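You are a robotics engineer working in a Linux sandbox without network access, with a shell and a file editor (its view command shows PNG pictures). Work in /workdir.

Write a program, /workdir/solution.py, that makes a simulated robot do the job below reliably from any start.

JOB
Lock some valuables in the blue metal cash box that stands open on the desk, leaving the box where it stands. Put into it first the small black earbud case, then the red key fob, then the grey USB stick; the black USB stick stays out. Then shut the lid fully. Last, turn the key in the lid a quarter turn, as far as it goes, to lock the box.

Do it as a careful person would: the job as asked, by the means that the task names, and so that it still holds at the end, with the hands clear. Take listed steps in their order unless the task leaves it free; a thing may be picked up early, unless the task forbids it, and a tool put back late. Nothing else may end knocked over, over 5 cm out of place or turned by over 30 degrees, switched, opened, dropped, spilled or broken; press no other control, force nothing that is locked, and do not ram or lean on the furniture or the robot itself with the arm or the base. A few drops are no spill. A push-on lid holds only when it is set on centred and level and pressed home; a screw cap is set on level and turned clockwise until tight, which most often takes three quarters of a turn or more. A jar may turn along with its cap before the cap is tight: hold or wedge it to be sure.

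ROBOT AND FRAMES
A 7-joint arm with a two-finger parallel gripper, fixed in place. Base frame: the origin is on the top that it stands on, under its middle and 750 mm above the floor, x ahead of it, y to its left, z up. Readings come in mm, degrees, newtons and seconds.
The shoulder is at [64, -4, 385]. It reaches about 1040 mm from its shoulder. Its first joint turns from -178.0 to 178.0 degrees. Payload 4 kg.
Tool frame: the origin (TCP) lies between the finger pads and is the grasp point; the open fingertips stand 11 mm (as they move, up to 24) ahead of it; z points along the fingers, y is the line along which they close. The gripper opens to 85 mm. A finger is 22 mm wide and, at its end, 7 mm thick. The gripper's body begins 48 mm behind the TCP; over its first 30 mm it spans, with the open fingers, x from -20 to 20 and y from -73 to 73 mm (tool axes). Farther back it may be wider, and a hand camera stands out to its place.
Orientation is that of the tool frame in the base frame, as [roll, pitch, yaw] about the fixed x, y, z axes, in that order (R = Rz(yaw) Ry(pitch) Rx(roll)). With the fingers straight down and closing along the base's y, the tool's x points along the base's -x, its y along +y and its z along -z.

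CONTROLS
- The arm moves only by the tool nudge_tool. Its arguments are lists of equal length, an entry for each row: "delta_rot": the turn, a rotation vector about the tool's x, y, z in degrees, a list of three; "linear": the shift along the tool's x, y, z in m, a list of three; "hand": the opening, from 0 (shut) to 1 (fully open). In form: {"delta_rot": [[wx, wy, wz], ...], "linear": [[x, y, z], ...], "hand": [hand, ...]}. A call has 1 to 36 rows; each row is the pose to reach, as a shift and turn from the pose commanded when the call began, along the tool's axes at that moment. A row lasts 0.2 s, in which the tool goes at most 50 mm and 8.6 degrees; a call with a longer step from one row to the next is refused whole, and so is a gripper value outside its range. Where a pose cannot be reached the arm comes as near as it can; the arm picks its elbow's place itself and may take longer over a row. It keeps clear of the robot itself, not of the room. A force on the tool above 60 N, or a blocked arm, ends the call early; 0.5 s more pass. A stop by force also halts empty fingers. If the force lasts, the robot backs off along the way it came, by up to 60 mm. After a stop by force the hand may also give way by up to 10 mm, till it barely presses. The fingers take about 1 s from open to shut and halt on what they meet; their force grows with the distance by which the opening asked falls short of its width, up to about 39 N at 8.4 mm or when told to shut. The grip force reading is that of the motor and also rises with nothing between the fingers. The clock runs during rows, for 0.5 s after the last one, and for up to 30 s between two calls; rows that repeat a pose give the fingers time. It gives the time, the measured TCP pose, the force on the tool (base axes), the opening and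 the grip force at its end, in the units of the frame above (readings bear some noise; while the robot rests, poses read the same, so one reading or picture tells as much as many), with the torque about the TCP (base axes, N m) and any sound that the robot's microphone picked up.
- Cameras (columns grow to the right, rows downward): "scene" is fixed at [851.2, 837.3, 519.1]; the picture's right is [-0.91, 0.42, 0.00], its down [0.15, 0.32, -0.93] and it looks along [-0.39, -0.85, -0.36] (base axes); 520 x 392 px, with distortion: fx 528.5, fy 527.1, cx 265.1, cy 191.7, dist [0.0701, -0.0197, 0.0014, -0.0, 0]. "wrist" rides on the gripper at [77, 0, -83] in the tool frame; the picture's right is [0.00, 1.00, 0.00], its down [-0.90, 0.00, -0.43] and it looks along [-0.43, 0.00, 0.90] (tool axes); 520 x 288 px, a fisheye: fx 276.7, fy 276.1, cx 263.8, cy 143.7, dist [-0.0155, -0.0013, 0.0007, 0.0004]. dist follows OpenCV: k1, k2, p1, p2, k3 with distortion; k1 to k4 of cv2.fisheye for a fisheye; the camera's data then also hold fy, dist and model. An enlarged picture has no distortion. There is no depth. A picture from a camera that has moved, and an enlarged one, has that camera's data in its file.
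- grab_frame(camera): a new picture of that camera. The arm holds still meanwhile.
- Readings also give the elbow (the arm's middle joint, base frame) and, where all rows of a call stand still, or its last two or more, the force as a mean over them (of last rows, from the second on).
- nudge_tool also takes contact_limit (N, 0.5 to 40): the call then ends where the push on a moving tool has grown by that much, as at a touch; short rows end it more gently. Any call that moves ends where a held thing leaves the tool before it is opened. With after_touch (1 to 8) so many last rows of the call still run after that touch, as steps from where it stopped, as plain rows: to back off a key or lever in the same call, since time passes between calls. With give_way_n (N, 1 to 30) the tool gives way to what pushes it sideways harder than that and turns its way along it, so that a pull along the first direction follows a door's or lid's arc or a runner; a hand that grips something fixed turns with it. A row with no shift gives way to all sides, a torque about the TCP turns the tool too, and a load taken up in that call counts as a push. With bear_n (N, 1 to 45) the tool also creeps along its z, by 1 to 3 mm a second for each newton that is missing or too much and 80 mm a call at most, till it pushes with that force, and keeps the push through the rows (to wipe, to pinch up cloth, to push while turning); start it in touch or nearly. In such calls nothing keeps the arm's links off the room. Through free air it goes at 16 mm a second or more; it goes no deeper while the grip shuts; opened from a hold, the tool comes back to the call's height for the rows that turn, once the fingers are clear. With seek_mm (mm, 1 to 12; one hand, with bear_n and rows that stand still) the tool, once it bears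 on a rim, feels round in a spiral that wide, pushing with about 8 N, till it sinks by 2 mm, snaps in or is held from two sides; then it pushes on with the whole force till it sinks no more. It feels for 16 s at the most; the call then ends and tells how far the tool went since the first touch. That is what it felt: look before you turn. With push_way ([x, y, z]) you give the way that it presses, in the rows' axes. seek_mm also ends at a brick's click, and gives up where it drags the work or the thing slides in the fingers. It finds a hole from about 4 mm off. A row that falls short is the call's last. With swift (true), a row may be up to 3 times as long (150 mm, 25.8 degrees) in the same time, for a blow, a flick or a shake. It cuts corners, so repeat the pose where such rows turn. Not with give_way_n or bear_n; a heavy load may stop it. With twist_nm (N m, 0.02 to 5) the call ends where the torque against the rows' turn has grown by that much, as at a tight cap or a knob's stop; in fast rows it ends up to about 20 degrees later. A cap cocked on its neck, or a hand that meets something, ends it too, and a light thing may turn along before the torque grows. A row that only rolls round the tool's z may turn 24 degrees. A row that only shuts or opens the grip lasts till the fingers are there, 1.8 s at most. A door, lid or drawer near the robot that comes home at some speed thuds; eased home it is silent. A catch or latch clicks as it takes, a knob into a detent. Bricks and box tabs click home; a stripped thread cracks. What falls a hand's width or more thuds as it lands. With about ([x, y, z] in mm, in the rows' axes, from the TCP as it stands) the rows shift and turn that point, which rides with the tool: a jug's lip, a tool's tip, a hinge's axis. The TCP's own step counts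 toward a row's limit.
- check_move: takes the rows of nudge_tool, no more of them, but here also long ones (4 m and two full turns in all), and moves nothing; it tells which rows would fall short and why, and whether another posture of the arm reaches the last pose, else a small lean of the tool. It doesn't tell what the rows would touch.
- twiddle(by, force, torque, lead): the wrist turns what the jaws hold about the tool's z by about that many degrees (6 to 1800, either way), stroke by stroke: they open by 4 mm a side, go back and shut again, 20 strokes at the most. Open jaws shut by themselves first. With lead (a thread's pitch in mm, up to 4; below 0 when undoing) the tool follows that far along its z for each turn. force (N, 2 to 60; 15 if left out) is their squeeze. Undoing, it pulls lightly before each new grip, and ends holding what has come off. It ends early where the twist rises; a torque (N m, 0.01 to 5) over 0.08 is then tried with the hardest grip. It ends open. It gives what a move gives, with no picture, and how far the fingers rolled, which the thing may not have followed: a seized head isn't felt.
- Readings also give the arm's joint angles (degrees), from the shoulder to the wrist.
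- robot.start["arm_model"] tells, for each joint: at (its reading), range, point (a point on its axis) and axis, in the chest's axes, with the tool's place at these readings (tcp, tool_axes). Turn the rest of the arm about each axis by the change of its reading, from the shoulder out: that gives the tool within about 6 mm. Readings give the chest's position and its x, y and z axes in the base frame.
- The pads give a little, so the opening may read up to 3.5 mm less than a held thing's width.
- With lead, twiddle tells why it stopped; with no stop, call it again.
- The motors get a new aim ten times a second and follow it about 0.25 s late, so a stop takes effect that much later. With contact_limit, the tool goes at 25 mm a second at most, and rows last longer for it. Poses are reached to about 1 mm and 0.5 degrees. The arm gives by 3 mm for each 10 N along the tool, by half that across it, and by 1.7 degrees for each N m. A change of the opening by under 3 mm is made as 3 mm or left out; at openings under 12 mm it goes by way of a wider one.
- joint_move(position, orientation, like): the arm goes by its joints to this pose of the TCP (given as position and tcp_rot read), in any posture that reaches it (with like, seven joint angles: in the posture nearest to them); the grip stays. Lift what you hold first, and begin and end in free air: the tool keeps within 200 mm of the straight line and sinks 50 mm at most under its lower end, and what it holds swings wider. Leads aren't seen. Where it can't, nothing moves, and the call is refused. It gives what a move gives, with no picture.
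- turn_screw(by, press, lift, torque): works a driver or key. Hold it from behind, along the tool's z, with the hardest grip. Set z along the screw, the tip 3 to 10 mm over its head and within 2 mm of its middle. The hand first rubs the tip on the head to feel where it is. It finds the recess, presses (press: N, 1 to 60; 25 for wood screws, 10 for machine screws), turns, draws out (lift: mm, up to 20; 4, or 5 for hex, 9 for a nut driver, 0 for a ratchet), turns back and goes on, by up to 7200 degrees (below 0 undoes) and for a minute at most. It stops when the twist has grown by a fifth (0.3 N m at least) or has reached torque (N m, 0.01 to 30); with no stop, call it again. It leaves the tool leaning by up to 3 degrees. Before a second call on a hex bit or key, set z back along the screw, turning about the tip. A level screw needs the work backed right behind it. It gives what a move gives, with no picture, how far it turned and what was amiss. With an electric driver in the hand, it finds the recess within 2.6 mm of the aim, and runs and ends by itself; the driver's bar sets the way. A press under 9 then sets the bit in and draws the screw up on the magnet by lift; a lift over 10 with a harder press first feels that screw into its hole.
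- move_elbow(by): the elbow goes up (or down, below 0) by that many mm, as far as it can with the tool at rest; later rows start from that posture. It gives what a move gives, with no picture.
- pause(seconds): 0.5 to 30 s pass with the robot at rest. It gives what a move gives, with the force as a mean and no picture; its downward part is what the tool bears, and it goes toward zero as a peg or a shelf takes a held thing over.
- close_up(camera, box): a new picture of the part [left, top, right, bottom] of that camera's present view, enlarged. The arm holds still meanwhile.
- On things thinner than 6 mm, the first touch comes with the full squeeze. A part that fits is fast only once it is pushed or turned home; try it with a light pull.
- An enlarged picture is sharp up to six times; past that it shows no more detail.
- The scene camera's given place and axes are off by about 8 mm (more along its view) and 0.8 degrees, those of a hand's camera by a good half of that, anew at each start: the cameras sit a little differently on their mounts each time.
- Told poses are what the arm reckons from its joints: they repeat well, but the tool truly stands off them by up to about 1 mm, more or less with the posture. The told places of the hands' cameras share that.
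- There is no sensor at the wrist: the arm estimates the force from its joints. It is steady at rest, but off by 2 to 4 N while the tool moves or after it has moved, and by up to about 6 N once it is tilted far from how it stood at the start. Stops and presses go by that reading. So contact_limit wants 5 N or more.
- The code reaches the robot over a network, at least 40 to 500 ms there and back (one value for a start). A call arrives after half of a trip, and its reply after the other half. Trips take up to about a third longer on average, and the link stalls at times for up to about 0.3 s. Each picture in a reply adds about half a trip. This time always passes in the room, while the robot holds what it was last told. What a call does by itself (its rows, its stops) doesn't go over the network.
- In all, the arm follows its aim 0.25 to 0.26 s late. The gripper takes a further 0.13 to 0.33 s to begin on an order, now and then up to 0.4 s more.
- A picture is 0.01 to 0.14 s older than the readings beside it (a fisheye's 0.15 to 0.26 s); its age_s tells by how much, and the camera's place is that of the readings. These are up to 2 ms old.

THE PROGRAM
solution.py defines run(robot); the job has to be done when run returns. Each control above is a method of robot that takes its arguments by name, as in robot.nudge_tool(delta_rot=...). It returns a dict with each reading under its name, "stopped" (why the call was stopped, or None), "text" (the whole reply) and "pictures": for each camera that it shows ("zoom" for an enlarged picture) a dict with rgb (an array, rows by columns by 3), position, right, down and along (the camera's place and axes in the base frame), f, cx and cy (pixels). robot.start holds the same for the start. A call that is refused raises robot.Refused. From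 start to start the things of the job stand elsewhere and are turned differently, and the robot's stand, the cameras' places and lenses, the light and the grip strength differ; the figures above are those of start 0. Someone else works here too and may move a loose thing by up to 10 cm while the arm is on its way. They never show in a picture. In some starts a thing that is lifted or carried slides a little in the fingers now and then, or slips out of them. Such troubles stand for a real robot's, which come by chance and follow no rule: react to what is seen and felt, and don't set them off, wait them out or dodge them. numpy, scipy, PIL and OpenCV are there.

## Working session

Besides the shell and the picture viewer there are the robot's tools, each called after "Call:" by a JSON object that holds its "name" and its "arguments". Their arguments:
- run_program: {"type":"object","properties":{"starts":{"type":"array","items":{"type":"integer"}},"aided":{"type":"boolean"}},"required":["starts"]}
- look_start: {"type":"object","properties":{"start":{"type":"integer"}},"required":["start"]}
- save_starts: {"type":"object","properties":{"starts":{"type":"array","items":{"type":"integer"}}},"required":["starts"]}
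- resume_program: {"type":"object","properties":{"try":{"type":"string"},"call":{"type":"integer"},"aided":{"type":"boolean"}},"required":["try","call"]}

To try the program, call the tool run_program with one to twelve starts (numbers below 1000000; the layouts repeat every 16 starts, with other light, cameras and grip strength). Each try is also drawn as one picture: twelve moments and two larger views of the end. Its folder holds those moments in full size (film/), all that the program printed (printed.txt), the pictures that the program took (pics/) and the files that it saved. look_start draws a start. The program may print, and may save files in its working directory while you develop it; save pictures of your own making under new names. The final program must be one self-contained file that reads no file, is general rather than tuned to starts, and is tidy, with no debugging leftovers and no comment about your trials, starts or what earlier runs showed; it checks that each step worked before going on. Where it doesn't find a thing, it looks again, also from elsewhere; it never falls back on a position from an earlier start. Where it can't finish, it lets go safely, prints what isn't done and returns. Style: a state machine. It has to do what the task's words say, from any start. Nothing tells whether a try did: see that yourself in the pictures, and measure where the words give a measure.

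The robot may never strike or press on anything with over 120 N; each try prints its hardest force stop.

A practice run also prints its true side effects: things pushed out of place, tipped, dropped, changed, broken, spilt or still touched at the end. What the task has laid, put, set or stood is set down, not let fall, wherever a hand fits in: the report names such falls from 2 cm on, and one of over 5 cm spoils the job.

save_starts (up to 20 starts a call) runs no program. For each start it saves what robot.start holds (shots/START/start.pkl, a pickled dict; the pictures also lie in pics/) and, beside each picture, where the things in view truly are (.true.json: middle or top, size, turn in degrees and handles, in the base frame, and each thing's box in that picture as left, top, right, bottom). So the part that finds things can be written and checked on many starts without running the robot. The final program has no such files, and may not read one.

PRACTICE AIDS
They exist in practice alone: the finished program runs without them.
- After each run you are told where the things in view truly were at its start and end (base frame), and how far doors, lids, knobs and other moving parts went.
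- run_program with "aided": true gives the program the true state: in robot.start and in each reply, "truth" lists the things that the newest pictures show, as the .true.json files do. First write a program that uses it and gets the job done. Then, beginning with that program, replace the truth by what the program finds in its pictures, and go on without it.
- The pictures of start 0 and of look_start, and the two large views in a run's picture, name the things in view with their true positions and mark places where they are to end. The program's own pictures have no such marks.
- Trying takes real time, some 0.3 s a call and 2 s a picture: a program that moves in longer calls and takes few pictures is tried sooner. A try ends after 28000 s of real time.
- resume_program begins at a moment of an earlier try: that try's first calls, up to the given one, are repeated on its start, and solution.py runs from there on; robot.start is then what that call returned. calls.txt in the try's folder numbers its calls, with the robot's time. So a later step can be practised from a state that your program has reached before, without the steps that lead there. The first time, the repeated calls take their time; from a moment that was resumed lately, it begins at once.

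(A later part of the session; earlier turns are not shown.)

```bash
cd /workdir && cat src/a_geometry.py src/b_motion.py
```

```text
"""Lock an earbud case, a key fob and a grey USB stick in the cash box.

Lengths are in mm and angles in degrees. A frame is a 4 x 4 matrix in the
robot's base frame, whose z = 0 is the desk top. The constants are the sizes of
the parts; where the parts stand is found in the pictures.
"""
import collections
import contextlib
import copy
import enum
import itertools
from typing import NamedTuple

import cv2
import numpy as np
from scipy import ndimage, optimize, sparse, spatial
from scipy.spatial.transform import Rotation


class Trouble(Exception):
    """A step did not work."""


class NoRoom(Trouble):
    """There is no pose, or no way to it, that keeps clear of the room."""


# ---------------------------------------------------------------- geometry

def frame(origin, axes):
    result = np.eye(4)
    result[:3, :3], result[:3, 3] = np.transpose(axes), origin
    return result


def shift(x=0.0, y=0.0, z=0.0):
    offset = np.stack(np.broadcast_arrays(x, y, z), -1)
    result = np.tile(np.eye(4), offset.shape[:-1] + (1, 1))
    result[..., :3, 3] = offset
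    return result


def spin(x=0.0, y=0.0, z=0.0):
    """The frame turned by a rotation vector."""
    vector = np.stack(np.broadcast_arrays(x, y, z), -1)
    result = np.tile(np.eye(4), vector.shape[:-1] + (1, 1))
    turn = Rotation.from_rotvec(np.radians(vector.reshape(-1, 3)))
    result[..., :3, :3] = turn.as_matrix().reshape(vector.shape[:-1] + (3, 3))
    return result


def standing(x, y, yaw):
    """The frame of something that stands on the desk."""
    return shift(x, y) @ spin(z=yaw)


def spot_of(where):
    """The x, y and yaw of a frame."""
    return np.array([*where[:2, 3], np.degrees(np.arctan2(where[1, 0], where[0, 0]))])


def placed(where, points):
    return np.asarray(points) @ np.swapaxes(where[..., :3, :3], -1, -2) + where[..., None, :3, 3]


def turn_vector(where):
    return Rotation.from_matrix(where[..., :3, :3]).as_rotvec(degrees=True)


def norms(vectors):
    return np.linalg.norm(vectors, axis=-1)


def wrapped(angle, period=360):
    return (angle + period / 2) % period - period / 2


def combinations(*choices):
    """One array for each list of choices; together they hold every combination."""
    return np.array(list(itertools.product(*choices)), float).T


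class Block(NamedTuple):
    """A cuboid. Its corners are rounded by `corner` in plan and by `edge` in height."""
    low: tuple
    high: tuple
    corner: float = 0.0
    edge: float = 0.0
    where: np.ndarray = np.eye(4)

    def at(self, where):
        return self._replace(where=where @ self.where)

    def grown(self, margin):
        return self._replace(low=np.subtract(self.low, margin), high=np.add(self.high, margin))

    def hull(self):
        """Points whose convex hull is the block."""
        quarter = np.linspace(0, np.pi / 2, 7) if self.corner else [0]
        *side, around, up = combinations((-1, 1), (-1, 1), (-1, 1), quarter, quarter[::3])
        side = np.transpose(side)
        reach = self.corner - self.edge * (1 - np.cos(up))
        inset = np.column_stack([self.corner - reach * np.cos(around),
                                 self.corner - reach * np.sin(around),
                                 self.edge * (1 - np.sin(up))])
        return placed(self.where, np.where(side > 0, self.high, self.low) - side * inset)

    def distance(self, points):
        """The distance of points from the block, below 0 inside it."""
        middle = placed(self.where, [np.add(self.high, self.low) / 2])[0]
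        local = self.where[:3, :3].T @ (points.reshape(-1, 3) - middle).T
        beyond = np.abs(local) - np.subtract(self.high, self.low)[:, None] / 2
        outside = np.sqrt((np.maximum(beyond, 0) ** 2).sum(0))
        return (outside + np.minimum(beyond.max(0), 0)).reshape(points.shape[:-1])

    def under(self, points):
        """Whether the block, which stands level, lies under or over each of the points."""
        return self.grown((0, 0, 5000)).distance(points) < 0


DOWN = spin(y=180)
RANDOM = np.random.default_rng(0)

# The cash box: x runs along the hinge, y towards it.
TRAY = Block((-100, -74.5, 0), (100, 74.5, 60), 10, 1)
TRAY_WALLS = (Block((-100, -75, 0), (100, -72, 60)), Block((-100, 72, 0), (100, 78, 62)),
              Block((-100, -75, 0), (-97, 75, 60)), Block((97, -75, 0), (100, 75, 60)))
TRAY_FLOOR = 5
HINGE = shift(0, 77, 61)
LID = Block((-100, -152, 0), (100, -2, 9), 3, 3)
LID_OPEN = 100
TAB = Block((-25, -172, 2.5), (25, -152, 8.5))
KEY_SEAT = shift(0, -122, 13) @ spin(z=90)

# The desk and the monitor: y points to the user.
DESK = Block((-600, -260, -30), (600, 260, 0))
WALLS = (Block((-2000, -500, 0), (2000, -270, 2000)), Block((610, -500, 0), (900, 2000, 2000)),
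         Block((-900, -500, 0), (-650, 2000, 2000)))
SCREEN = Block((-270, -9, 100), (270, 9, 422))
MONITOR = (SCREEN, Block((-210, -45, 120), (210, -9, 400)), Block((-35, -78, 0), (35, -9, 300)))
MONITOR_FOOT = Block((-118, -111, 0), (118, 59, 12))

# The robot's own plate, column and post.
STAND = (Block((-85, -132, 0), (118, 217, 100)), Block((14, -46, 0), (106, 46, 435)),
         Block((-78, 144, 0), (-22, 200, 1500)))


def lid_frame(box, angle):
    return box @ HINGE @ spin(x=-np.asarray(angle))


# ------------------------------------------------------------------ motion

FULL_OPENING = 85
NO_LOAD = np.zeros((0, 4))
BODY_BALLS = np.array([(0, 0, -122, 42), (0, 0, -160, 42), (0, 0, -200, 42), (0, 0, -238, 44),
                       (0, 0, -275, 50), (0, 0, -310, 58), (-40, 0, -98, 24), (83, 0, -100, 22),
                       (55, 0, -112, 16), (58, -25, -152, 26), (58, 25, -152, 26)], float)


def fingertip(width):
    """How far the fingertips stand ahead of the TCP."""
    return np.sqrt(57 ** 2 - (width / 2 - 6) ** 2) - 33


def finger_balls(width):
    """Balls (x, y, z, radius) in the tool frame that cover the fingers and the palm."""
    tip, half = fingertip(width), width / 2
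    quarter = np.array([(7.5, half + 3.5, tip - 3.5, 3.5), (4, half + 7, tip - 18, 7),
                        (4, half + 7, tip - 29, 7), (9, half + 25, tip - 48, 9),
                        (7, 50 + width / 12, -62 - width / 4, 14)])
    palm = [(0, y, -71, 24) for y in (-22, 0, 22)]
    return np.vstack([quarter * (x, y, 1, 1) for x in (-1, 1) for y in (-1, 1)] + [palm])


def pinch(height, tilt, lean, width):
    """The tool frame that grips a thing of this height and width, in the frame of its foot.

    The fingertips reach nearly to the ground; tilted ones take it near their low corner.
    """
    slant, room = np.radians(np.abs(tilt)) + 1e-9, 0.4 * height
    corner = np.minimum(11, room / 2 / np.sin(slant))
    depth = (room - corner * np.sin(slant)) / np.cos(slant)
    rise = height / 2 + width / 2 * np.sin(np.radians(np.abs(lean)))
    return (shift(z=rise) @ DOWN @ spin(y=tilt)
            @ shift(np.sign(tilt) * (11 - corner), 0, depth - fingertip(width)) @ spin(x=lean))


def hand_clearance(tools, width, load, blocks):
    """The least distance of the hand and its load from the blocks, and of its body from the desk."""
    balls = np.vstack([BODY_BALLS, finger_balls(width), load])
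    centres = placed(tools, balls[:, :3])
    gaps = centres[..., 2].copy()
    gaps[:, len(BODY_BALLS):] += 35
    for block in blocks:
        np.minimum(gaps, block.distance(centres), out=gaps)
    return (gaps - balls[:, 3]).min(1)


class Chain:
    """The arm's kinematics, for many postures at a time."""
    SWIVEL = 2  # the joint that rolls the upper arm
    FOREARM = np.array([(0.17, 46), (0.34, 46), (0.5, 46), (0.67, 48), (0.84, 54), (1, 68)])
    UPPER_ARM = np.array([(0.15, 55), (0.3, 50), (0.45, 50)])

    def __init__(self, start):
        model, chest = start['arm_model'], frame(start['chest position'], start['chest axes'])
        self.zero = np.array(model['at'], float)
        self.low, self.high = np.transpose(model['range'])
        self.points = placed(chest, model['point'])
        self.axes = np.array(model['axis']) @ chest[:3, :3].T
        self.axes /= norms(self.axes)[:, None]
        self.tool = chest @ frame(model['tcp'], model['tool_axes'])

    def forward(self, postures):
        """The tool frames, and the joints' points and axes."""
        moved, points, axes = np.eye(4)[None], [], []
        for point, axis, angle in zip(self.points, self.axes, np.radians(postures - self.zero).T):
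            cross = np.cross(np.eye(3), axis)
            twist = np.zeros((4, 4))
            twist[:3, :3], twist[:3, 3] = cross, -cross @ point
            moved = moved @ (np.eye(4) + np.sin(angle)[:, None, None] * twist
                             + (1 - np.cos(angle))[:, None, None] * (twist @ twist))
            points.append(moved[:, :3, :3] @ point + moved[:, :3, 3])
            axes.append(moved[:, :3, :3] @ axis)
        return moved @ self.tool, np.stack(points, 1), np.stack(axes, 1)

    def solve(self, postures, goals, steps, keep_swivel=False):
        """The postures nearest to the given ones that reach the goals, and which of them do."""
        for _ in range(steps):
            tools, points, axes = self.forward(postures)
            turn = turn_vector(goals[:, :3, :3] @ np.swapaxes(tools[:, :3, :3], 1, 2))
            miss = np.hstack([(goals[:, :3, 3] - tools[:, :3, 3]) / 1000, np.radians(turn)])
            effect = np.dstack([np.cross(axes, tools[:, None, :3, 3] - points) / 1000, axes])
            effect[:, self.SWIVEL] *= not keep_swivel
            square = np.swapaxes(effect, 1, 2) @ effect + 1e-4 * np.eye(6)
            change = np.degrees(effect @ np.linalg.solve(square, miss[..., None]))[..., 0]
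            postures = postures + change / np.maximum(1, np.abs(change).max(1)[:, None] / 30)
        return postures, (np.abs(miss).max(1) < 3e-4) & (self.slack(postures) > 0.7)

    def slack(self, postures):
        """How far the nearest joint is from its limit."""
        return np.minimum(postures - self.low, self.high - postures).min(1)

    def reach(self, goals, swivel):
        """Postures for the goals with the elbow up, and swung aside by `swivel`."""
        wrist = placed(goals, [(0, 0, -310)])[:, 0] - self.points[0]
        bearing = np.degrees(np.arctan2(wrist[:, 1], wrist[:, 0]))
        yaw = np.degrees(np.arctan2(-goals[:, 0, 1], goals[:, 1, 1]))
        postures = np.tile([0.0, 30, 0, 90, 0, 60, 0], (len(goals), 1))
        postures[:, 0], postures[:, 4] = bearing + 0.6 * swivel, -0.6 * swivel
        postures[:, self.SWIVEL], postures[:, 6] = swivel, 180 - bearing + yaw
        return wrapped(self.solve(postures, goals, 12, keep_swivel=True)[0])

    def upright(self, posture):
        """A posture near this one with the upper arm upright, so that it can roll on the spot."""
        out = self.forward(posture[None])[0][0, :2, 3] - self.points[0, :2]
        swivel = np.clip(posture[0] - np.degrees(np.arctan2(out[1], out[0])), -170, 170)
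        return np.array([posture[0], 0, swivel, 90, 0, 90, posture[6]])

    def clearance(self, postures, blocks):
        """The least distance of the arm's links from the blocks."""
        joints = self.forward(postures)[1]
        shoulder, elbow, wrist = (joints[:, None, k] for k in (1, 3, 5))
        centres = np.hstack([wrist + self.FOREARM[:, :1] * (elbow - wrist),
                             elbow + self.UPPER_ARM[:, :1] * (shoulder - elbow)])
        gaps = np.min([block.distance(centres) for block in blocks], 0)
        return (gaps - np.r_[self.FOREARM[:, 1], self.UPPER_ARM[:, 1]]).min(1)


class Planner:
    """Chooses postures, and ways between them, that keep clear of the room."""
    LEVERS = np.array([9, 9, 5, 7, 4, 5, 1.5])  # mm that the arm sweeps for a degree of each joint
    SWIVELS = (0, -30, 30, -40, 40, -50, 50, -60, 60)

    def __init__(self, chain, room):
        self.chain, self.room = chain, room

    def choose(self, moves, penalties, now, width, load=NO_LOAD, blocks=None, least=2, ample=60):
        """The best of many moves, each a row of tool frames: its index, first posture and cost.

        `blocks` holds the obstacles for each step of a move, where they are not the room's.
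        The hand needs a gap of `least`, and gains nothing by more than `ample`.
        """
        blocks = blocks or [self.room.blocks()] * moves.shape[1]
        index, gaps = np.arange(len(moves)), np.full(len(moves), float(ample))
        for step in reversed(range(len(blocks))):
            gaps = np.minimum(gaps, hand_clearance(moves[index, step], width, load, blocks[step]))
            index, gaps = self.remaining(gaps > least, index, gaps)
        costs = penalties[index] + 100 / np.maximum(gaps, 1)
        for batch in np.array_split(np.argsort(costs), len(costs) // 600 + 1):
            with contextlib.suppress(NoRoom):
                return self.choose_posture(moves, index[batch], costs[batch], now, blocks)
        raise NoRoom('the arm has no room there')

    def choose_posture(self, moves, index, costs, now, blocks):
        """Adds to the costs of some moves what they ask of the arm, and gives the best."""
        chain = self.chain
        each, swivel = combinations(range(len(index)), self.SWIVELS).astype(int)
        index, costs = index[each], costs[each] + np.abs(swivel) / 20
        first, reached = chain.solve(chain.reach(moves[index, 0], swivel), moves[index, 0], 2)
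        index, first, costs = self.remaining(reached, index, first, costs)
        postures, costs = first, costs + norms((first - now) * self.LEVERS) / 250
        for step, obstacles in enumerate(blocks):
            postures, reached = chain.solve(postures, moves[index, step], 6)
            gaps, slack = chain.clearance(postures, obstacles), chain.slack(postures)
            costs += (200 / np.clip(gaps, 1, 80) + 10 / np.clip(slack, 1, 10)) / len(blocks)
            index, first, postures, costs = self.remaining(reached & (gaps > 12),
                                                           index, first, postures, costs)
        best = costs.argmin()
        return index[best], first[best], costs[best]

    @staticmethod
    def remaining(good, *arrays):
        if not good.any():
            raise NoRoom('the hand has no room there')
        return [array[good] for array in arrays]

    def route(self, start, goal, width, load=NO_LOAD):
        """Postures from start to goal; a load is kept low and away from the desk's edge."""
        blocks = self.room.blocks()
        nodes = np.array([start, goal])

        def survey(postures):
            tools = self.chain.forward(postures)[0]
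            return tools[:, :3, 3], np.minimum(hand_clearance(tools, width, load, blocks),
                                               self.chain.clearance(postures, blocks) - 10)

        def rates(postures):
            places, gaps = survey(postures)
            rate = 1 + (35 / np.maximum(gaps, 3)) ** 2 + np.maximum(70 - places[:, 2], 0) / 5
            if len(load):
                rate += places[:, 2] / 50 + self.room.exposure(places) / 20
            return np.where(gaps > least, rate, np.inf)

        least = min(12, survey(nodes)[1].min() - 1.5)
        for spread in (100, 160, 240):
            nodes = np.vstack([nodes, self.scatter(start, goal, spread)])
            nodes = nodes[rates(nodes) < np.inf]
            path = self.cheapest(nodes, rates)
            if path is not None:
                break
        else:
            raise NoRoom('there is no free way')
        for spread in (70, 45, 25) if len(load) else ():
            near = np.linspace(path[:-1], path[1:], 80).reshape(-1, 7)
            near += RANDOM.normal(size=near.shape) * spread / self.LEVERS
            near = near[(self.chain.slack(near) > 1) & (rates(near) < np.inf)]
            path = self.cheapest(np.vstack([start, goal, path[1:-1], near]), rates, len(path))
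        return path

    def scatter(self, start, goal, spread):
        """Postures round the direct way; half of them are raised and drawn in to the robot."""
        postures = start + RANDOM.uniform(size=(2400, 1)) * (goal - start)
        tools, noise = self.chain.forward(postures)[0], RANDOM.normal(size=(7, 2400)) * spread
        out = tools[::2, :2, 3] - self.chain.points[0, :2]
        tools[::2, :2, 3] += out * (RANDOM.uniform(110, 280, 1200) / norms(out) - 1)[:, None]
        tools[::2, 2, 3], noise[:2, ::2] = RANDOM.uniform(150, 450, 1200), noise[:2, ::2] / 3
        tools = shift(*noise[:3]) @ tools @ spin(*noise[3:6] / [[8], [8], [3]])
        tools[:, 2, 3] = 70 + np.abs(tools[:, 2, 3] - 70)
        postures[:, Chain.SWIVEL] += noise[6] / 8
        postures = self.chain.solve(postures, tools, 6, keep_swivel=True)[0]
        return np.clip(postures, self.chain.low + 2, self.chain.high - 2)

    def cheapest(self, nodes, rates, linked=2):
        """The cheapest path from node 0 to node 1, or None. The first nodes are linked to all,
        the others to their neighbours. A link is checked only once it promises a cheap path."""
        scaled, node_rates = nodes * self.LEVERS, rates(nodes)
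        near = spatial.cKDTree(scaled).query(scaled, min(len(nodes), 20))[1]
        pairs = np.column_stack([np.repeat(np.arange(len(nodes)), near.shape[1]), near.ravel()])
        pairs = np.vstack([pairs, combinations(range(linked), range(len(nodes))).T.astype(int)])
        a, b = np.unique(np.sort(pairs[pairs[:, 0] != pairs[:, 1]]), axis=0).T
        lengths, unchecked = norms(scaled[a] - scaled[b]), np.ones(len(a), bool)
        costs = lengths * (node_rates[a] + node_rates[b]) / 2.3 + 100
        while True:
            graph = sparse.csr_matrix((costs, (a, b)), (len(nodes),) * 2)
            totals, previous = sparse.csgraph.dijkstra(graph, False, [0, 1], True)
            through = costs + np.minimum(totals[0, a] + totals[1, b], totals[0, b] + totals[1, a])
            if totals[0, 1] == np.inf:
                return None
            if not unchecked[through < totals[0, 1] + 0.01].any():
                break
            links = np.flatnonzero(unchecked)[np.argsort(through[unchecked])[:80]]
            ways = [np.linspace(nodes[a[k]], nodes[b[k]], int(lengths[k] / 14) + 3) for k in links]
            found = np.split(rates(np.vstack(ways)), np.cumsum([len(way) for way in ways])[:-1])
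            costs[links] = lengths[links] * [part.mean() for part in found] + 100
            unchecked[links] = False
        path = [0]
        while path[-1] != 1:
            path.append(previous[1, path[-1]])
        return nodes[path]


class Arm:
    """The robot's controls and readings."""

    def __init__(self, robot):
        self.robot, self.chain = robot, Chain(robot.start)
        self.read(robot.start)
        self.aim, self.opening, self.load = self.pose, min(self.width, FULL_OPENING), NO_LOAD

    def read(self, reply):
        turn = Rotation.from_euler('xyz', reply['tcp_rot'], degrees=True)
        self.pose = frame(reply['position'], turn.as_matrix().T)
        self.posture = np.array(reply['joint angles'], float)
        self.width, self.stopped = reply['grip_width'], reply.get('stopped')
        self.force, self.elbow = np.array(reply['ft_force']), np.array(reply['elbow'])

    def outline(self):
        """Clouds of points that cover the hand and its load."""
        balls, corners = finger_balls(self.width), combinations((-1, 1), (-1, 1), (-1, 1)).T
        fingers = balls[:-3].reshape(2, 2, -1, 4).swapaxes(0, 1)
        groups = [*fingers[:, :, :3], *fingers[:, :, 2:], balls[balls[:, 2] < -60], self.load]
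        clouds = [group[..., None, :3] + (0.8 * group[..., None, 3:] + 4) * corners
                  for group in groups if len(group)]
        return [placed(self.pose, cloud.reshape(-1, 3)) for cloud in clouds]

    def follow(self, poses, **options):
        """Goes through the poses, one a row. True unless the robot stopped early."""
        for first in range(0, len(poses), 36):
            rows = np.linalg.inv(self.aim) @ np.array(poses[first:first + 36])
            self.read(self.robot.nudge_tool(
                delta_rot=turn_vector(rows).tolist(), linear=(rows[:, :3, 3] / 1000).tolist(),
                hand=[self.opening / FULL_OPENING] * len(rows), **options))
            self.aim = self.pose if self.stopped else self.aim @ rows[-1]
            if self.stopped:
                return False
        return True

    def line(self, goal, pace=20, **options):
        """Goes straight to a pose, by `pace` mm a row."""
        step = np.linalg.inv(self.aim) @ goal
        turn = turn_vector(step)
        count = int(max(norms(step[:3, 3]) / pace, norms(turn) / 5)) + 1
        parts = np.r_[np.arange(1, count + 1) / count, 1]
        return self.follow(self.aim @ shift(*np.outer(step[:3, 3], parts))
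                           @ spin(*np.outer(turn, parts)), **options)

    def grip(self, opening):
        self.opening = float(np.clip(opening, 0, FULL_OPENING))
        self.follow([self.aim] * 4)

    def swing(self, path):
        """Goes by the joints along a path of postures. True unless it stopped or strayed."""
        for start, end in zip(path, path[1:]):
            pieces = int(np.abs((end - start) / (30, 30, 30, 40, 40, 40, 75)).max()) + 1
            for before, after in itertools.pairwise(np.linspace(start, end, pieces + 1)):
                poses, joints, _ = self.chain.forward(np.linspace(before, after, 25))
                angles = Rotation.from_matrix(poses[-1, :3, :3]).as_euler('xyz', degrees=True)
                try:
                    self.read(self.robot.joint_move(position=poses[-1, :3, 3].tolist(),
                                                    orientation=angles.tolist(), like=after.tolist()))
                    self.aim = self.pose if self.stopped else poses[-1]
                except self.robot.Refused:
                    self.follow([*poses, poses[-1]])
                if (self.stopped or norms(self.elbow - joints[-1, 3]) > 45
                        or norms(self.pose[:3, 3] - poses[-1, :3, 3]) > 5):
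                    return False
        return True
```

```bash
cd /workdir && cat src/c_vision.py
```

```text
# ------------------------------------------------------------------ vision

RED, BLUE, LIGHT = np.array([(1, -1, 0), (-1, 0, 1), (0.3, 0.4, 0.3)], np.float32)
DARK, YELLOW = -LIGHT, -BLUE


def camera_frame(picture):
    return frame(picture['position'], [picture[axis] for axis in ('right', 'down', 'along')])


class Camera:
    """A camera, with the shift and turn by which it sits off its told place."""

    def __init__(self, name, doubt):
        self.name, self.doubt, self.error = name, np.repeat(doubt, 3), np.zeros(6)


class View:
    """An undistorted picture. What the hand hides is nan."""

    def __init__(self, camera, picture, hand):
        self.camera, self.told, self.focus = camera, camera_frame(picture), picture['f']
        self.middle = np.array([picture['cx'], picture['cy']])
        self.rgb = cv2.GaussianBlur(np.asarray(picture['rgb'], np.float32), (0, 0), 0.8)
        self.rgb[self.covered(hand) > 0] = np.nan

    def pose(self):
        return self.told @ shift(*self.camera.error[:3]) @ spin(*self.camera.error[3:])

    def local(self, points):
        return placed(np.linalg.inv(self.pose()), points)

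    def pixels(self, local):
        scale = self.focus / np.maximum(local[..., 2:], 1)
        return (local[..., :2] * scale + self.middle).astype(np.float32)

    def covered(self, clouds):
        """An image that is 1 on the convex hull of each cloud of points."""
        mask = np.zeros(self.rgb.shape[:2], np.float32)
        for cloud in map(self.local, clouds):
            ahead, behind = cloud[cloud[:, 2] > 20], cloud[cloud[:, 2] <= 20, None]
            if len(ahead):
                cuts = ahead + (behind - ahead) * (ahead[:, 2:] - 20) / (ahead - behind)[..., 2:]
                corners = self.pixels(np.vstack([ahead, *cuts]))
                cv2.fillConvexPoly(mask, cv2.convexHull(corners.round().astype(np.int32)), 1)
        return mask

    def without(self, blocks):
        """The same view, less what the blocks hide."""
        view = copy.copy(self)
        view.rgb = self.rgb.copy()
        view.rgb[self.covered([block.hull() for block in blocks]) > 0] = np.nan
        return view

    def read(self, image, points):
        """An image's values at rows of points; nan where they are out of sight."""
        return cv2.remap(image, self.pixels(self.local(points)), None, cv2.INTER_LINEAR,
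                         borderValue=(np.nan,) * 3)

    def shows(self, places):
        """Whether a small thing would be in full sight at each of the places."""
        corners = combinations((-22, 0, 22), (-22, 0, 22), [10]).T
        return np.isfinite(self.read(self.rgb, places[:, None] + corners)).all((1, 2))

    def silhouette(self, block, count):
        """Points round the block's outline, and the outward directions there."""
        eye = self.pose()[:3, 3]
        rays = block.hull() - eye
        cone = spatial.ConvexHull(np.vstack([rays, np.zeros(3)]))
        faces = (cone.simplices == len(rays)).any(1) | (len(rays) not in cone.vertices)
        first, second = rays[np.sort(cone.simplices[faces])[:, :2].T]
        lengths = norms(np.cross(first, second)) / norms(first + second)
        ends, marks = np.cumsum(lengths), (np.arange(count) + 0.5) * lengths.sum() / count
        edge = np.searchsorted(ends, marks)
        part = (ends[edge] - marks) / lengths[edge]
        points = eye + first[edge] + part[:, None] * (second - first)[edge]
        return points, cone.equations[faces, :3][edge]

    def edges(self, colour, block, others, reach):
        """Points on the block's outline and their outward directions; how far outside each
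        the colour falls off most steeply, and how much that is to be trusted."""
        points, outward = self.silhouette(block, 60)
        rays = points - self.pose()[:3, 3]
        along, grain = np.cross(outward, rays) / norms(rays)[:, None], norms(rays) / self.focus
        offsets = np.outer(reach + 3 * grain, np.linspace(-1, 1, 41))
        lines, image = points[:, None] + offsets[..., None] * outward[:, None], self.rgb @ colour
        profiles = sum(self.read(image, lines + side * along[:, None]) for side in (-1.5, 0, 1.5))
        hidden = self.read(self.covered([other.hull() for other in others]), lines[:, 23:32])
        steps = (profiles[:, :-6] - profiles[:, 6:]) * np.hanning(55)[10:-10]
        steps[np.isnan(profiles).any(1) | hidden.any(1)] = 0
        strengths = np.maximum(steps.max(1), 0)
        peaks = np.maximum(steps - 0.7 * strengths[:, None], 0) + 1e-9
        weights = np.minimum(strengths / (np.percentile(strengths, 90) / 2 + 6), 1) ** 2
        return (points, outward, np.average(offsets[:, 3:-3], 1, peaks),
                weights / np.hypot(1, 2 * grain))


def fit(views, shape, colour, guess, doubt, reaches, cameras=()):
    """The values for which the outlines of the blocks shape(values) lie on a colour's edges.

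    The errors of the given cameras are found along with them. Also gives the
    share of the outlines that the views support.
    """
    count = len(guess)
    prior = np.hstack([guess, np.zeros(6 * len(cameras))])
    doubts = np.hstack([doubt, *(camera.doubt for camera in cameras)])
    unknowns = np.hstack([guess, *(camera.error for camera in cameras)]).astype(float)

    def sightings(values):
        """Sets the cameras' errors, and gives each block's frame in each view's frame."""
        for camera, error in zip(cameras, values[count:].reshape(-1, 6)):
            camera.error = error
        frames = np.array([block.where for block in shape(values[:count])])
        return np.vstack([np.linalg.inv(view.pose()) @ frames for view in views])

    for reach in reaches:
        blocks, before = shape(unknowns[:count]), sightings(unknowns)
        found = [view.edges(colour, block, blocks[:k] + blocks[k + 1:], reach)
                 for view in views for k, block in enumerate(blocks)]
        points, outward, offsets, weights = map(np.array, zip(*found))
        poses = np.repeat([view.pose() for view in views], len(blocks), 0)
        points = placed(np.linalg.inv(poses @ before), points)
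        outward = outward @ poses[:, :3, :3]
        effect = np.array([(placed(sightings(unknowns + step) - before, points) * outward).sum(2)
                           for step in 0.01 * np.eye(len(prior))]).reshape(len(prior), -1) / 0.01
        change = np.zeros(len(prior))
        for scale in np.geomspace(reach, reach / 5, 8):
            trust = weights.ravel() / (1 + ((change @ effect - offsets.ravel()) / scale) ** 2) ** 2
            change = np.linalg.solve(effect * trust @ effect.T + np.diag(doubts ** -2.0),
                                     effect * trust @ offsets.ravel()
                                     + (prior - unknowns) / doubts ** 2)
        unknowns = unknowns + change
    sightings(unknowns)
    return unknowns[:count], trust.mean()


def search(score, centre, span, blurs):
    """The spot (x, y, yaw) within `span` of the centre with the best score, and that score."""
    spots = centre + RANDOM.uniform(-1, 1, (30000, 3)) * span
    for blur in blurs:
        scores = score(standing(*spots.T), blur)
        best = spots[np.argsort(-scores)[:300]]
        spots = np.repeat(best, 20, 0)
        spots[1:] += RANDOM.normal(size=spots[1:].shape) * blur * (0.5, 0.5, 0.12)
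        spots = np.clip(spots, np.subtract(centre, span), np.add(centre, span))
    return best[0], scores.max()


def rim(block, axes, margin, count=7):
    """Points round the block's rectangle along two axes, `margin` outside it."""
    along = np.linspace(-0.85, 0.85, count)
    unit = np.hstack([combinations(along, (-1, 1)), combinations((-1, 1), along)]).T
    half = np.subtract(block.high, block.low)[axes] / 2
    points = np.tile(np.add(block.high, block.low) / 2, (len(unit), 1))
    points[:, axes] += unit * half + margin * np.trunc(unit)
    return points


def dark_rectangle(views, block, axes):
    """A score for a flat block that is darker than what lies round it."""
    images = [np.log(view.rgb @ LIGHT + 4) for view in views]

    def score(frames, blur):
        inner, outer = (placed(frames, rim(block, axes, side * blur)) for side in (-1, 1))
        steps = [view.read(image, outer) - view.read(image, inner)
                 for view, image in zip(views, images)]
        return np.nan_to_num(np.clip(steps, -0.8, 0.8)).mean((0, 2))
    return score


def blue_box(views, angle):
    """A score for the box with its lid at an angle: blue on its faces, and not round it."""
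    images = [np.clip(2 * (view.rgb @ BLUE) / (view.rgb @ LIGHT + 10), 0, 1) for view in views]
    lid = lid_frame(np.eye(4), angle)

    def score(frames, blur):
        faces = np.vstack([rim(TRAY, [0, 1], -blur, 3) + (0, 0, height) for height in (-20, 25)]
                          + [placed(lid, rim(LID, [0, 1], -blur, 5))])
        around = np.vstack([rim(TRAY, [0, 1], 2 * blur, 4) + (0, 0, -30),
                            placed(lid, rim(LID, [0, 1], 2 * blur, 4))])
        return sum(weight * np.nan_to_num(view.read(image, placed(frames, points))).mean(1)
                   for view, image in zip(views, images)
                   for weight, points in ((1, faces), (-0.7, around))) / len(views)
    return score


def box_shape(values):
    box = standing(*values[:3])
    return [TRAY.at(box), LID.at(lid_frame(box, values[3]))]


def find_clutter(views, desk):
    """Blocks round tall things: places through which no view shows the dark desk."""
    x, y = np.meshgrid(np.arange(-576, 577, 12), np.arange(-240, 241, 12))
    layers = [placed(desk, np.dstack([x, y, np.full_like(x, z)])) for z in (5, 40, 75, 110)]
    darkest = np.full((len(layers), *x.shape), np.nan)
    for view in views:
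        levels = np.array([view.read(view.rgb, layer) @ LIGHT for layer in layers])
        if np.isfinite(levels[0]).sum() > 200:
            darkest = np.fmin(darkest, levels / np.nanmedian(levels[0]))
    tall = ndimage.binary_opening((darkest[0] > 1.45) & ~(darkest < 1.45).any(0), np.ones((3, 3)))
    return [Block((x[part].min() - 12, y[part].min() - 12, 0),
                  (x[part].max() + 12, y[part].max() + 12, 260), where=desk)
            for part in ndimage.find_objects(ndimage.label(tall)[0])]


def edge_field(level):
    """For each pixel the doubled direction of its edge, of length 1 where that is distinct."""
    slope = sum(unit * ndimage.gaussian_filter(level, 0.8, order, truncate=3)
                for unit, order in ((1, (0, 1)), (1j, (1, 0))))
    noise = np.median(np.r_[np.abs(slope[np.isfinite(slope)]), 0]) ** 2
    tensor, energy = (ndimage.gaussian_filter(np.nan_to_num(part), 1)
                      for part in (slope ** 2, np.abs(slope) ** 2))
    field = tensor / (ndimage.maximum_filter(energy, 3) + 4 * noise + 1e-5)
    return np.dstack([field.real, field.imag]).astype(np.float32)


class Stencil:
    """A thing as a view shows it on a level grid: its edges, its parts and the ground round it."""

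    def __init__(self, view, thing, where, step, margin):
        self.thing, eye = thing, view.pose()[:3, 3]
        self.edges, areas = np.zeros((2 * margin + 1, 2 * margin + 1, 2), np.float32), []
        middle = where[:3, 3] + (0, 0, thing.size[2] / 2)
        for part in thing.parts:
            points, outward = view.silhouette(part.at(where), int(2 * sum(thing.size) / step))
            points = eye + (points - eye) * (middle - eye)[2] / (points - eye)[:, 2:]
            cells = np.clip((points - middle)[:, :2] / step, -margin, margin) + margin
            cells = cells.round().astype(np.int32)
            double = 2 * np.arctan2(outward[:, 1], outward[:, 0])
            self.edges[cells[:, 1], cells[:, 0]] = np.column_stack([np.cos(double), np.sin(double)])
            blank = np.zeros(self.edges.shape[:2], np.uint8)
            areas.append(cv2.fillConvexPoly(blank, cv2.convexHull(cells), 1))
        whole = np.max(areas, 0)
        around = cv2.dilate(whole, np.ones((int(6 / step) * 2 + 1,) * 2)) - whole
        self.areas, self.outline = np.array([*areas, around]) > 0, np.nonzero(self.edges.any(2))
        self.sides = np.array_split(np.argsort(np.arctan2(*np.subtract(self.outline, margin))), 12)

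    def likeness(self, colours, field):
        """From 0 to 1: high where the colours are right and every side of the outline shows."""
        seen = np.isfinite(colours[..., 0])
        if min(seen[area].mean() for area in self.areas) < 0.5:
            return 0
        tone = self.thing.tone(*(np.median(colours[area & seen], 0) for area in self.areas))
        support = np.where(ndimage.minimum_filter(seen, 5), (field * self.edges).sum(2), 0.2)
        sides = [max(support[self.outline][side].mean(), 0) for side in self.sides]
        return np.mean(np.sqrt(sides)) ** 2 * np.clip(0.5 + tone / 0.2, 0, 1)


def locate(view, thing, centre, half, step, ground):
    """The frame over the ground, near the centre, that is most like the thing, and how much so."""
    count, margin = int(half / step), int((thing.size[0] / 2 + 12) / step)
    offsets, inner = np.arange(-count - margin, count + margin + 1) * step, np.s_[margin:-margin]
    points = centre + np.dstack(np.broadcast_arrays(offsets, offsets[:, None], thing.size[2] / 2))
    colours = np.log(view.read(view.rgb, points) + 4)
    spots = points[inner, inner] - (0, 0, thing.size[2] / 2)
    allowed = ground.under(spots) & np.isfinite(colours[inner, inner, 0])
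    field, best, most = edge_field(colours @ LIGHT), None, 0
    for yaw in range(0, thing.period, 6) if allowed.any() else ():
        stencil = Stencil(view, thing, shift(*centre) @ spin(z=yaw), step, margin)
        scores = cv2.matchTemplate(field, stencil.edges, cv2.TM_CCORR)
        scores *= allowed / len(stencil.outline[0])
        peaks = (scores == cv2.dilate(scores, np.ones((9, 9)))) & (scores > max(0.75 * most, 0.25))
        for row, column in np.argwhere(peaks):
            patch = np.s_[row:row + 2 * margin + 1, column:column + 2 * margin + 1]
            likeness = stencil.likeness(colours[patch], field[patch])
            if likeness > most:
                best, most = shift(*spots[row, column]) @ spin(z=yaw), likeness
    return best, most
```

```bash
cd /workdir && cat src/d_room.py
```

```text
# ---------------------------------------------------------------- the room

class Thing:
    """A small thing, with its long side along x. It looks the same when turned by `period`.

    `tone` takes the log colours of its parts and of the ground round them, and is
    above 0 where they are as they should be.
    """

    def __init__(self, name, size, parts, tone, period=180, oval=False):
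        self.name, self.size, self.parts = name, size, parts
        self.tone, self.period, self.oval = tone, period, oval

    def block(self, where):
        length, width, height = self.size
        return Block((-length / 2, -width / 2, 0), (length / 2, width / 2, height), where=where)

    def balls(self, where):
        """Balls (x, y, z, radius) that fill it."""
        radius = self.size[2] / 2
        units = combinations((-1, 0, 1), (-1, 1), [0]).T
        centres = units * (np.divide(self.size, 2) - radius) + (0, 0, radius)
        return np.column_stack([placed(where, centres), np.full(len(centres), radius)])

    def span(self, across):
        """Its width between fingers that are turned by `across` from the narrowest way."""
        angle = np.radians(across)
        return np.hypot(self.size[1] * np.cos(angle), self.size[0] * np.sin(angle))


def case_tone(shell, around):
    return min((shell - around) @ DARK + 0.25, 0.33 - (shell - around) @ RED)


def fob_tone(shell, around):
    return (shell - around) @ RED - 0.27


def grey_tone(shell, plug, around):
    """The shell is lighter than the ground, and only a little darker than the plug."""
    return min((shell - around) @ LIGHT - 0.25, 0.33 - abs((plug - shell) @ LIGHT - 0.36))


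def stowed_tone(shell, plug, around):
    """In the tray there is no other stick to tell it from, and shade may darken its shell."""
    return min((shell - around) @ LIGHT - 0.1, (plug - shell) @ LIGHT)


def black_tone(shell, plug, around):
    return min((plug - around) @ LIGHT - 0.4, (plug - shell) @ LIGHT - 0.7)


def brass_tone(bow, around):
    return (bow - around) @ YELLOW


STICK = (Block((-28, -9, 0), (12, 9, 8), 1.5, 1.5), Block((12, -6, 2), (28, 6, 6)))
OVAL = Block((-24, -24, 0), (24, 24, 25), 24, 10, np.diag([62 / 48, 1, 1, 1]))
CASE = Thing('the earbud case', (62, 48, 25), [OVAL], case_tone, oval=True)
FOB = Thing('the key fob', (50, 28, 12), [Block((-25, -14, 0), (25, 14, 12), 4, 4)], fob_tone)
GREY_STICK = Thing('the grey USB stick', (56, 18, 8), STICK, grey_tone, 360)
STOWED_STICK = Thing('the grey USB stick', (56, 18, 8), STICK, stowed_tone, 360)
BLACK_STICK = Thing('the black USB stick', (56, 18, 8), STICK, black_tone, 360)
KEY = Thing('the key', (24, 3, 24), [Block((-12, -1.5, 0), (12, 1.5, 24))], brass_tone)


class Room:
    """Where things were last seen."""

    def __init__(self):
        self.box = self.monitor = self.desk = None
        self.lid, self.clutter, self.things = LID_OPEN, [], {}

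    def box_parts(self):
        lid = lid_frame(self.box, self.lid)
        return ([wall.at(self.box) for wall in TRAY_WALLS]
                + [LID.at(lid), TAB.at(lid), KEY.block(lid @ KEY_SEAT)])

    def furniture(self):
        """What stands up from the desk, but for the box."""
        return ([*STAND] + [part.at(self.monitor) for part in MONITOR]
                + [wall.at(self.desk) for wall in WALLS])

    def fixtures(self):
        return self.furniture() + [MONITOR_FOOT.at(self.monitor)] + self.clutter

    def blocks(self, but=()):
        return (self.fixtures() + self.box_parts()
                + [thing.block(where) for thing, where in self.things.items() if thing not in but])

    def in_box(self, place):
        return TRAY.at(self.box).under(place)

    def ground(self, places):
        """The points under the places on which a thing would lie."""
        heights = np.where(MONITOR_FOOT.at(self.monitor).under(places), MONITOR_FOOT.high[2],
                           TRAY_FLOOR * self.in_box(places))
        return places * (1, 1, 0) + np.multiply.outer(heights, (0, 0, 1))

    def desk_places(self):
        """Places all over the desk that have room for a thing."""
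        places = placed(self.desk, combinations(range(-570, 571, 60), range(-225, 226, 50), [0]).T)
        gaps = np.min([block.distance(places) for block in self.furniture() + self.box_parts()], 0)
        return self.ground(places[gaps > 35])

    def exposure(self, places):
        """How far places lie out in the strip from which a falling thing may leave the desk."""
        forward = placed(np.linalg.inv(self.desk), places)[:, 1]
        return np.maximum(forward - DESK.high[1] + 150, 0) * ~self.in_box(places)


class Eyes:
    """Takes pictures, and notes in the room what they show."""
    SURE = 0.38
    BOX_BLURS = (25, 16, 10, 7, 5)
    BOX_REACHES = (40, 28, 20, 14, 10, 6, 4, 2.5, 2.5)

    def __init__(self, robot, arm, room):
        self.robot, self.arm, self.room, self.lenses = robot, arm, room, robot.start['pictures']
        self.scene, self.wrist = Camera('scene', (8, 0.8)), Camera('wrist', (4, 0.5))
        self.mount = np.linalg.inv(arm.pose) @ camera_frame(self.lenses['wrist'])
        self.overviews, self.box_views, self.desk_views = [], [], []

    def look(self, camera, point=None, radius=None):
        """A view of all that lies within `radius` of a point, or the camera's whole view."""
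        lens = self.lenses[camera.name]
        size = np.array(lens['rgb'].shape[1::-1])
        middle, half = size / 2, size / 2
        if point is not None:
            pose = self.arm.pose @ self.mount if camera is self.wrist else camera_frame(lens)
            ray = placed(np.linalg.inv(pose), [point])[0]
            aside = norms(ray[:2]) + 1e-6
            angle = np.arctan2(aside, ray[2])
            spread = angle if camera is self.wrist else np.tan(min(angle, 1.4))
            half = np.clip(lens['f'] * np.arctan(radius / norms(ray)), 20, size / 2)
            middle = (lens['cx'], lens['cy']) + lens['f'] * spread * ray[:2] / aside
            margin = np.minimum(half, (half[0], 80))
            middle = np.clip(middle, margin, size - margin)
            half = np.min([half, middle, size - middle], 0)
        box = [int(edge) for edge in np.r_[middle - half, middle + half]]
        picture = self.robot.close_up(camera=camera.name, box=box)['pictures']['zoom']
        return View(camera, picture, self.arm.outline())

    def spot_box(self, views):
        """Where the views show the box, roughly; None if they don't."""
        score = blue_box(views, self.room.lid)
        spot, likeness = search(score, (300, 0, 0), (700, 700, 200), self.BOX_BLURS)
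        return spot if likeness > 0.1 else None

    def measure_box(self, spot):
        """Fits the box and the cameras' errors to the views so far. True if they agree."""
        values, support = fit(self.overviews + self.box_views, box_shape, BLUE,
                              [*spot, self.room.lid], (50, 50, 20, 0.3), self.BOX_REACHES,
                              (self.scene, self.wrist))
        self.room.box = standing(*values[:3])
        return support > 0.04

    def see_furniture(self):
        """Finds the monitor, which faces the box, and the desk under it. True if it does."""
        room, views = self.room, self.overviews
        spot, likeness = search(dark_rectangle(views, SCREEN, [0, 2]), spot_of(room.box),
                                (600, 600, 110), (45, 28, 16, 10, 6, 4))
        spot[2] += 180 * ((room.box - standing(*spot))[:3, 3] @ standing(*spot)[:3, 1] < 0)
        facing = [view for view in views
                  if (np.linalg.inv(standing(*spot)) @ view.pose())[1, 3] > 60]
        room.monitor = standing(*fit(facing or views, lambda values: [SCREEN.at(standing(*values))],
                                     DARK, spot, (10, 10, 3), (15, 8, 5, 4))[0])
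        hiding = [*STAND, *room.box_parts(), *(part.at(room.monitor) for part in MONITOR)]
        views = [view.without(hiding) for view in views]
        top = DESK._replace(low=(*DESK.low[:2], 0))
        spot, score = search(dark_rectangle(views, top, [0, 1]), spot_of(room.monitor),
                             (400, 200, 25), (50, 30, 18, 12, 8))
        views = [view.without([WALLS[0].grown(30).at(standing(*spot))]) for view in views]
        room.desk = standing(*fit(views, lambda values: [DESK.at(standing(*values))],
                                  DARK, spot, (30, 30, 3), (30, 15, 8))[0])
        return likeness > 0.1 and score > 0.04

    def see_box(self, lids):
        """Looks where the box stands now, and near which of these angles its lid is."""
        room = self.room
        middle = room.box[:3, 3] + (0, 0, 60)
        views = [self.look(camera, middle, 240) for camera in (self.wrist, self.scene)]
        spot, fits = spot_of(room.box), []
        for lid in lids:
            moved = search(blue_box(views, lid), spot, (130, 130, 45), self.BOX_BLURS)[0]
            for guess, doubt, reach, favour in ((spot, 4, 4, 1.2), (moved, 30, 1, 1)):
                values, support = fit(views, box_shape, BLUE, [*guess, lid],
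                                      (doubt, doubt, doubt / 2, 2), self.BOX_REACHES[reach:])
                fits.append((support * favour, *values))
        support, *spot, lid = max(fits)
        if support < 0.03:
            raise Trouble('the box is not to be seen')
        room.box, room.lid = standing(*spot), lid

    def guess_things(self, things):
        """Notes where the overviews seem to show the things."""
        room = self.room
        self.desk_views += [view.without(room.furniture() + room.box_parts())
                            for view in self.overviews if view.camera is self.wrist]
        for thing in things:
            where, likeness = max((locate(view, thing, room.desk[:3, 3], 620, 2.5, DESK.at(room.desk))
                                   for view in self.desk_views), key=lambda result: result[1])
            if likeness > 0.3:
                room.things[thing] = where

    def see_things(self, things, place, half):
        """Looks for things within `half` of a place. Gives the view, and the things it shows."""
        room, shown = self.room, []
        view = self.look(self.wrist, place, 1.3 * half).without(room.furniture() + room.box_parts())
        for thing in things:
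            looks = [(thing, DESK.at(room.desk))]
            if thing is GREY_STICK:
                looks.append((STOWED_STICK, TRAY.at(room.box)))
            where, likeness = max((locate(view, look, place, half, max(half / 135, 1), ground)
                                   for look, ground in looks), key=lambda result: result[1])
            if likeness > self.SURE:
                where[:3, 3] = room.ground(where[:3, 3])
                room.things[thing] = where
                shown.append(thing)
            elif thing in room.things and view.shows(room.things[thing][None, :3, 3]).all():
                if np.abs(room.things[thing][:3, 3] - place).max() < half - 10:
                    del room.things[thing]
        return view, shown

    def see_clutter(self, view):
        room = self.room
        self.desk_views.append(view)
        room.clutter = find_clutter([view.without([TRAY.at(room.box)]) for view in self.desk_views],
                                    room.desk)

    def see_key(self):
        """By how much the key is turned from where it is open; None if it is not to be seen."""
        seat = lid_frame(self.room.box, 0) @ KEY_SEAT
        view = self.look(self.wrist, seat[:3, 3] + (0, 0, 12), 45)
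        where, likeness = locate(view, KEY, seat[:3, 3], 5, 0.5, TRAY.at(self.room.box))
        if likeness > 0.3:
            return wrapped(spot_of(np.linalg.inv(seat) @ where)[2] - 45, 180) + 45
        return None
```

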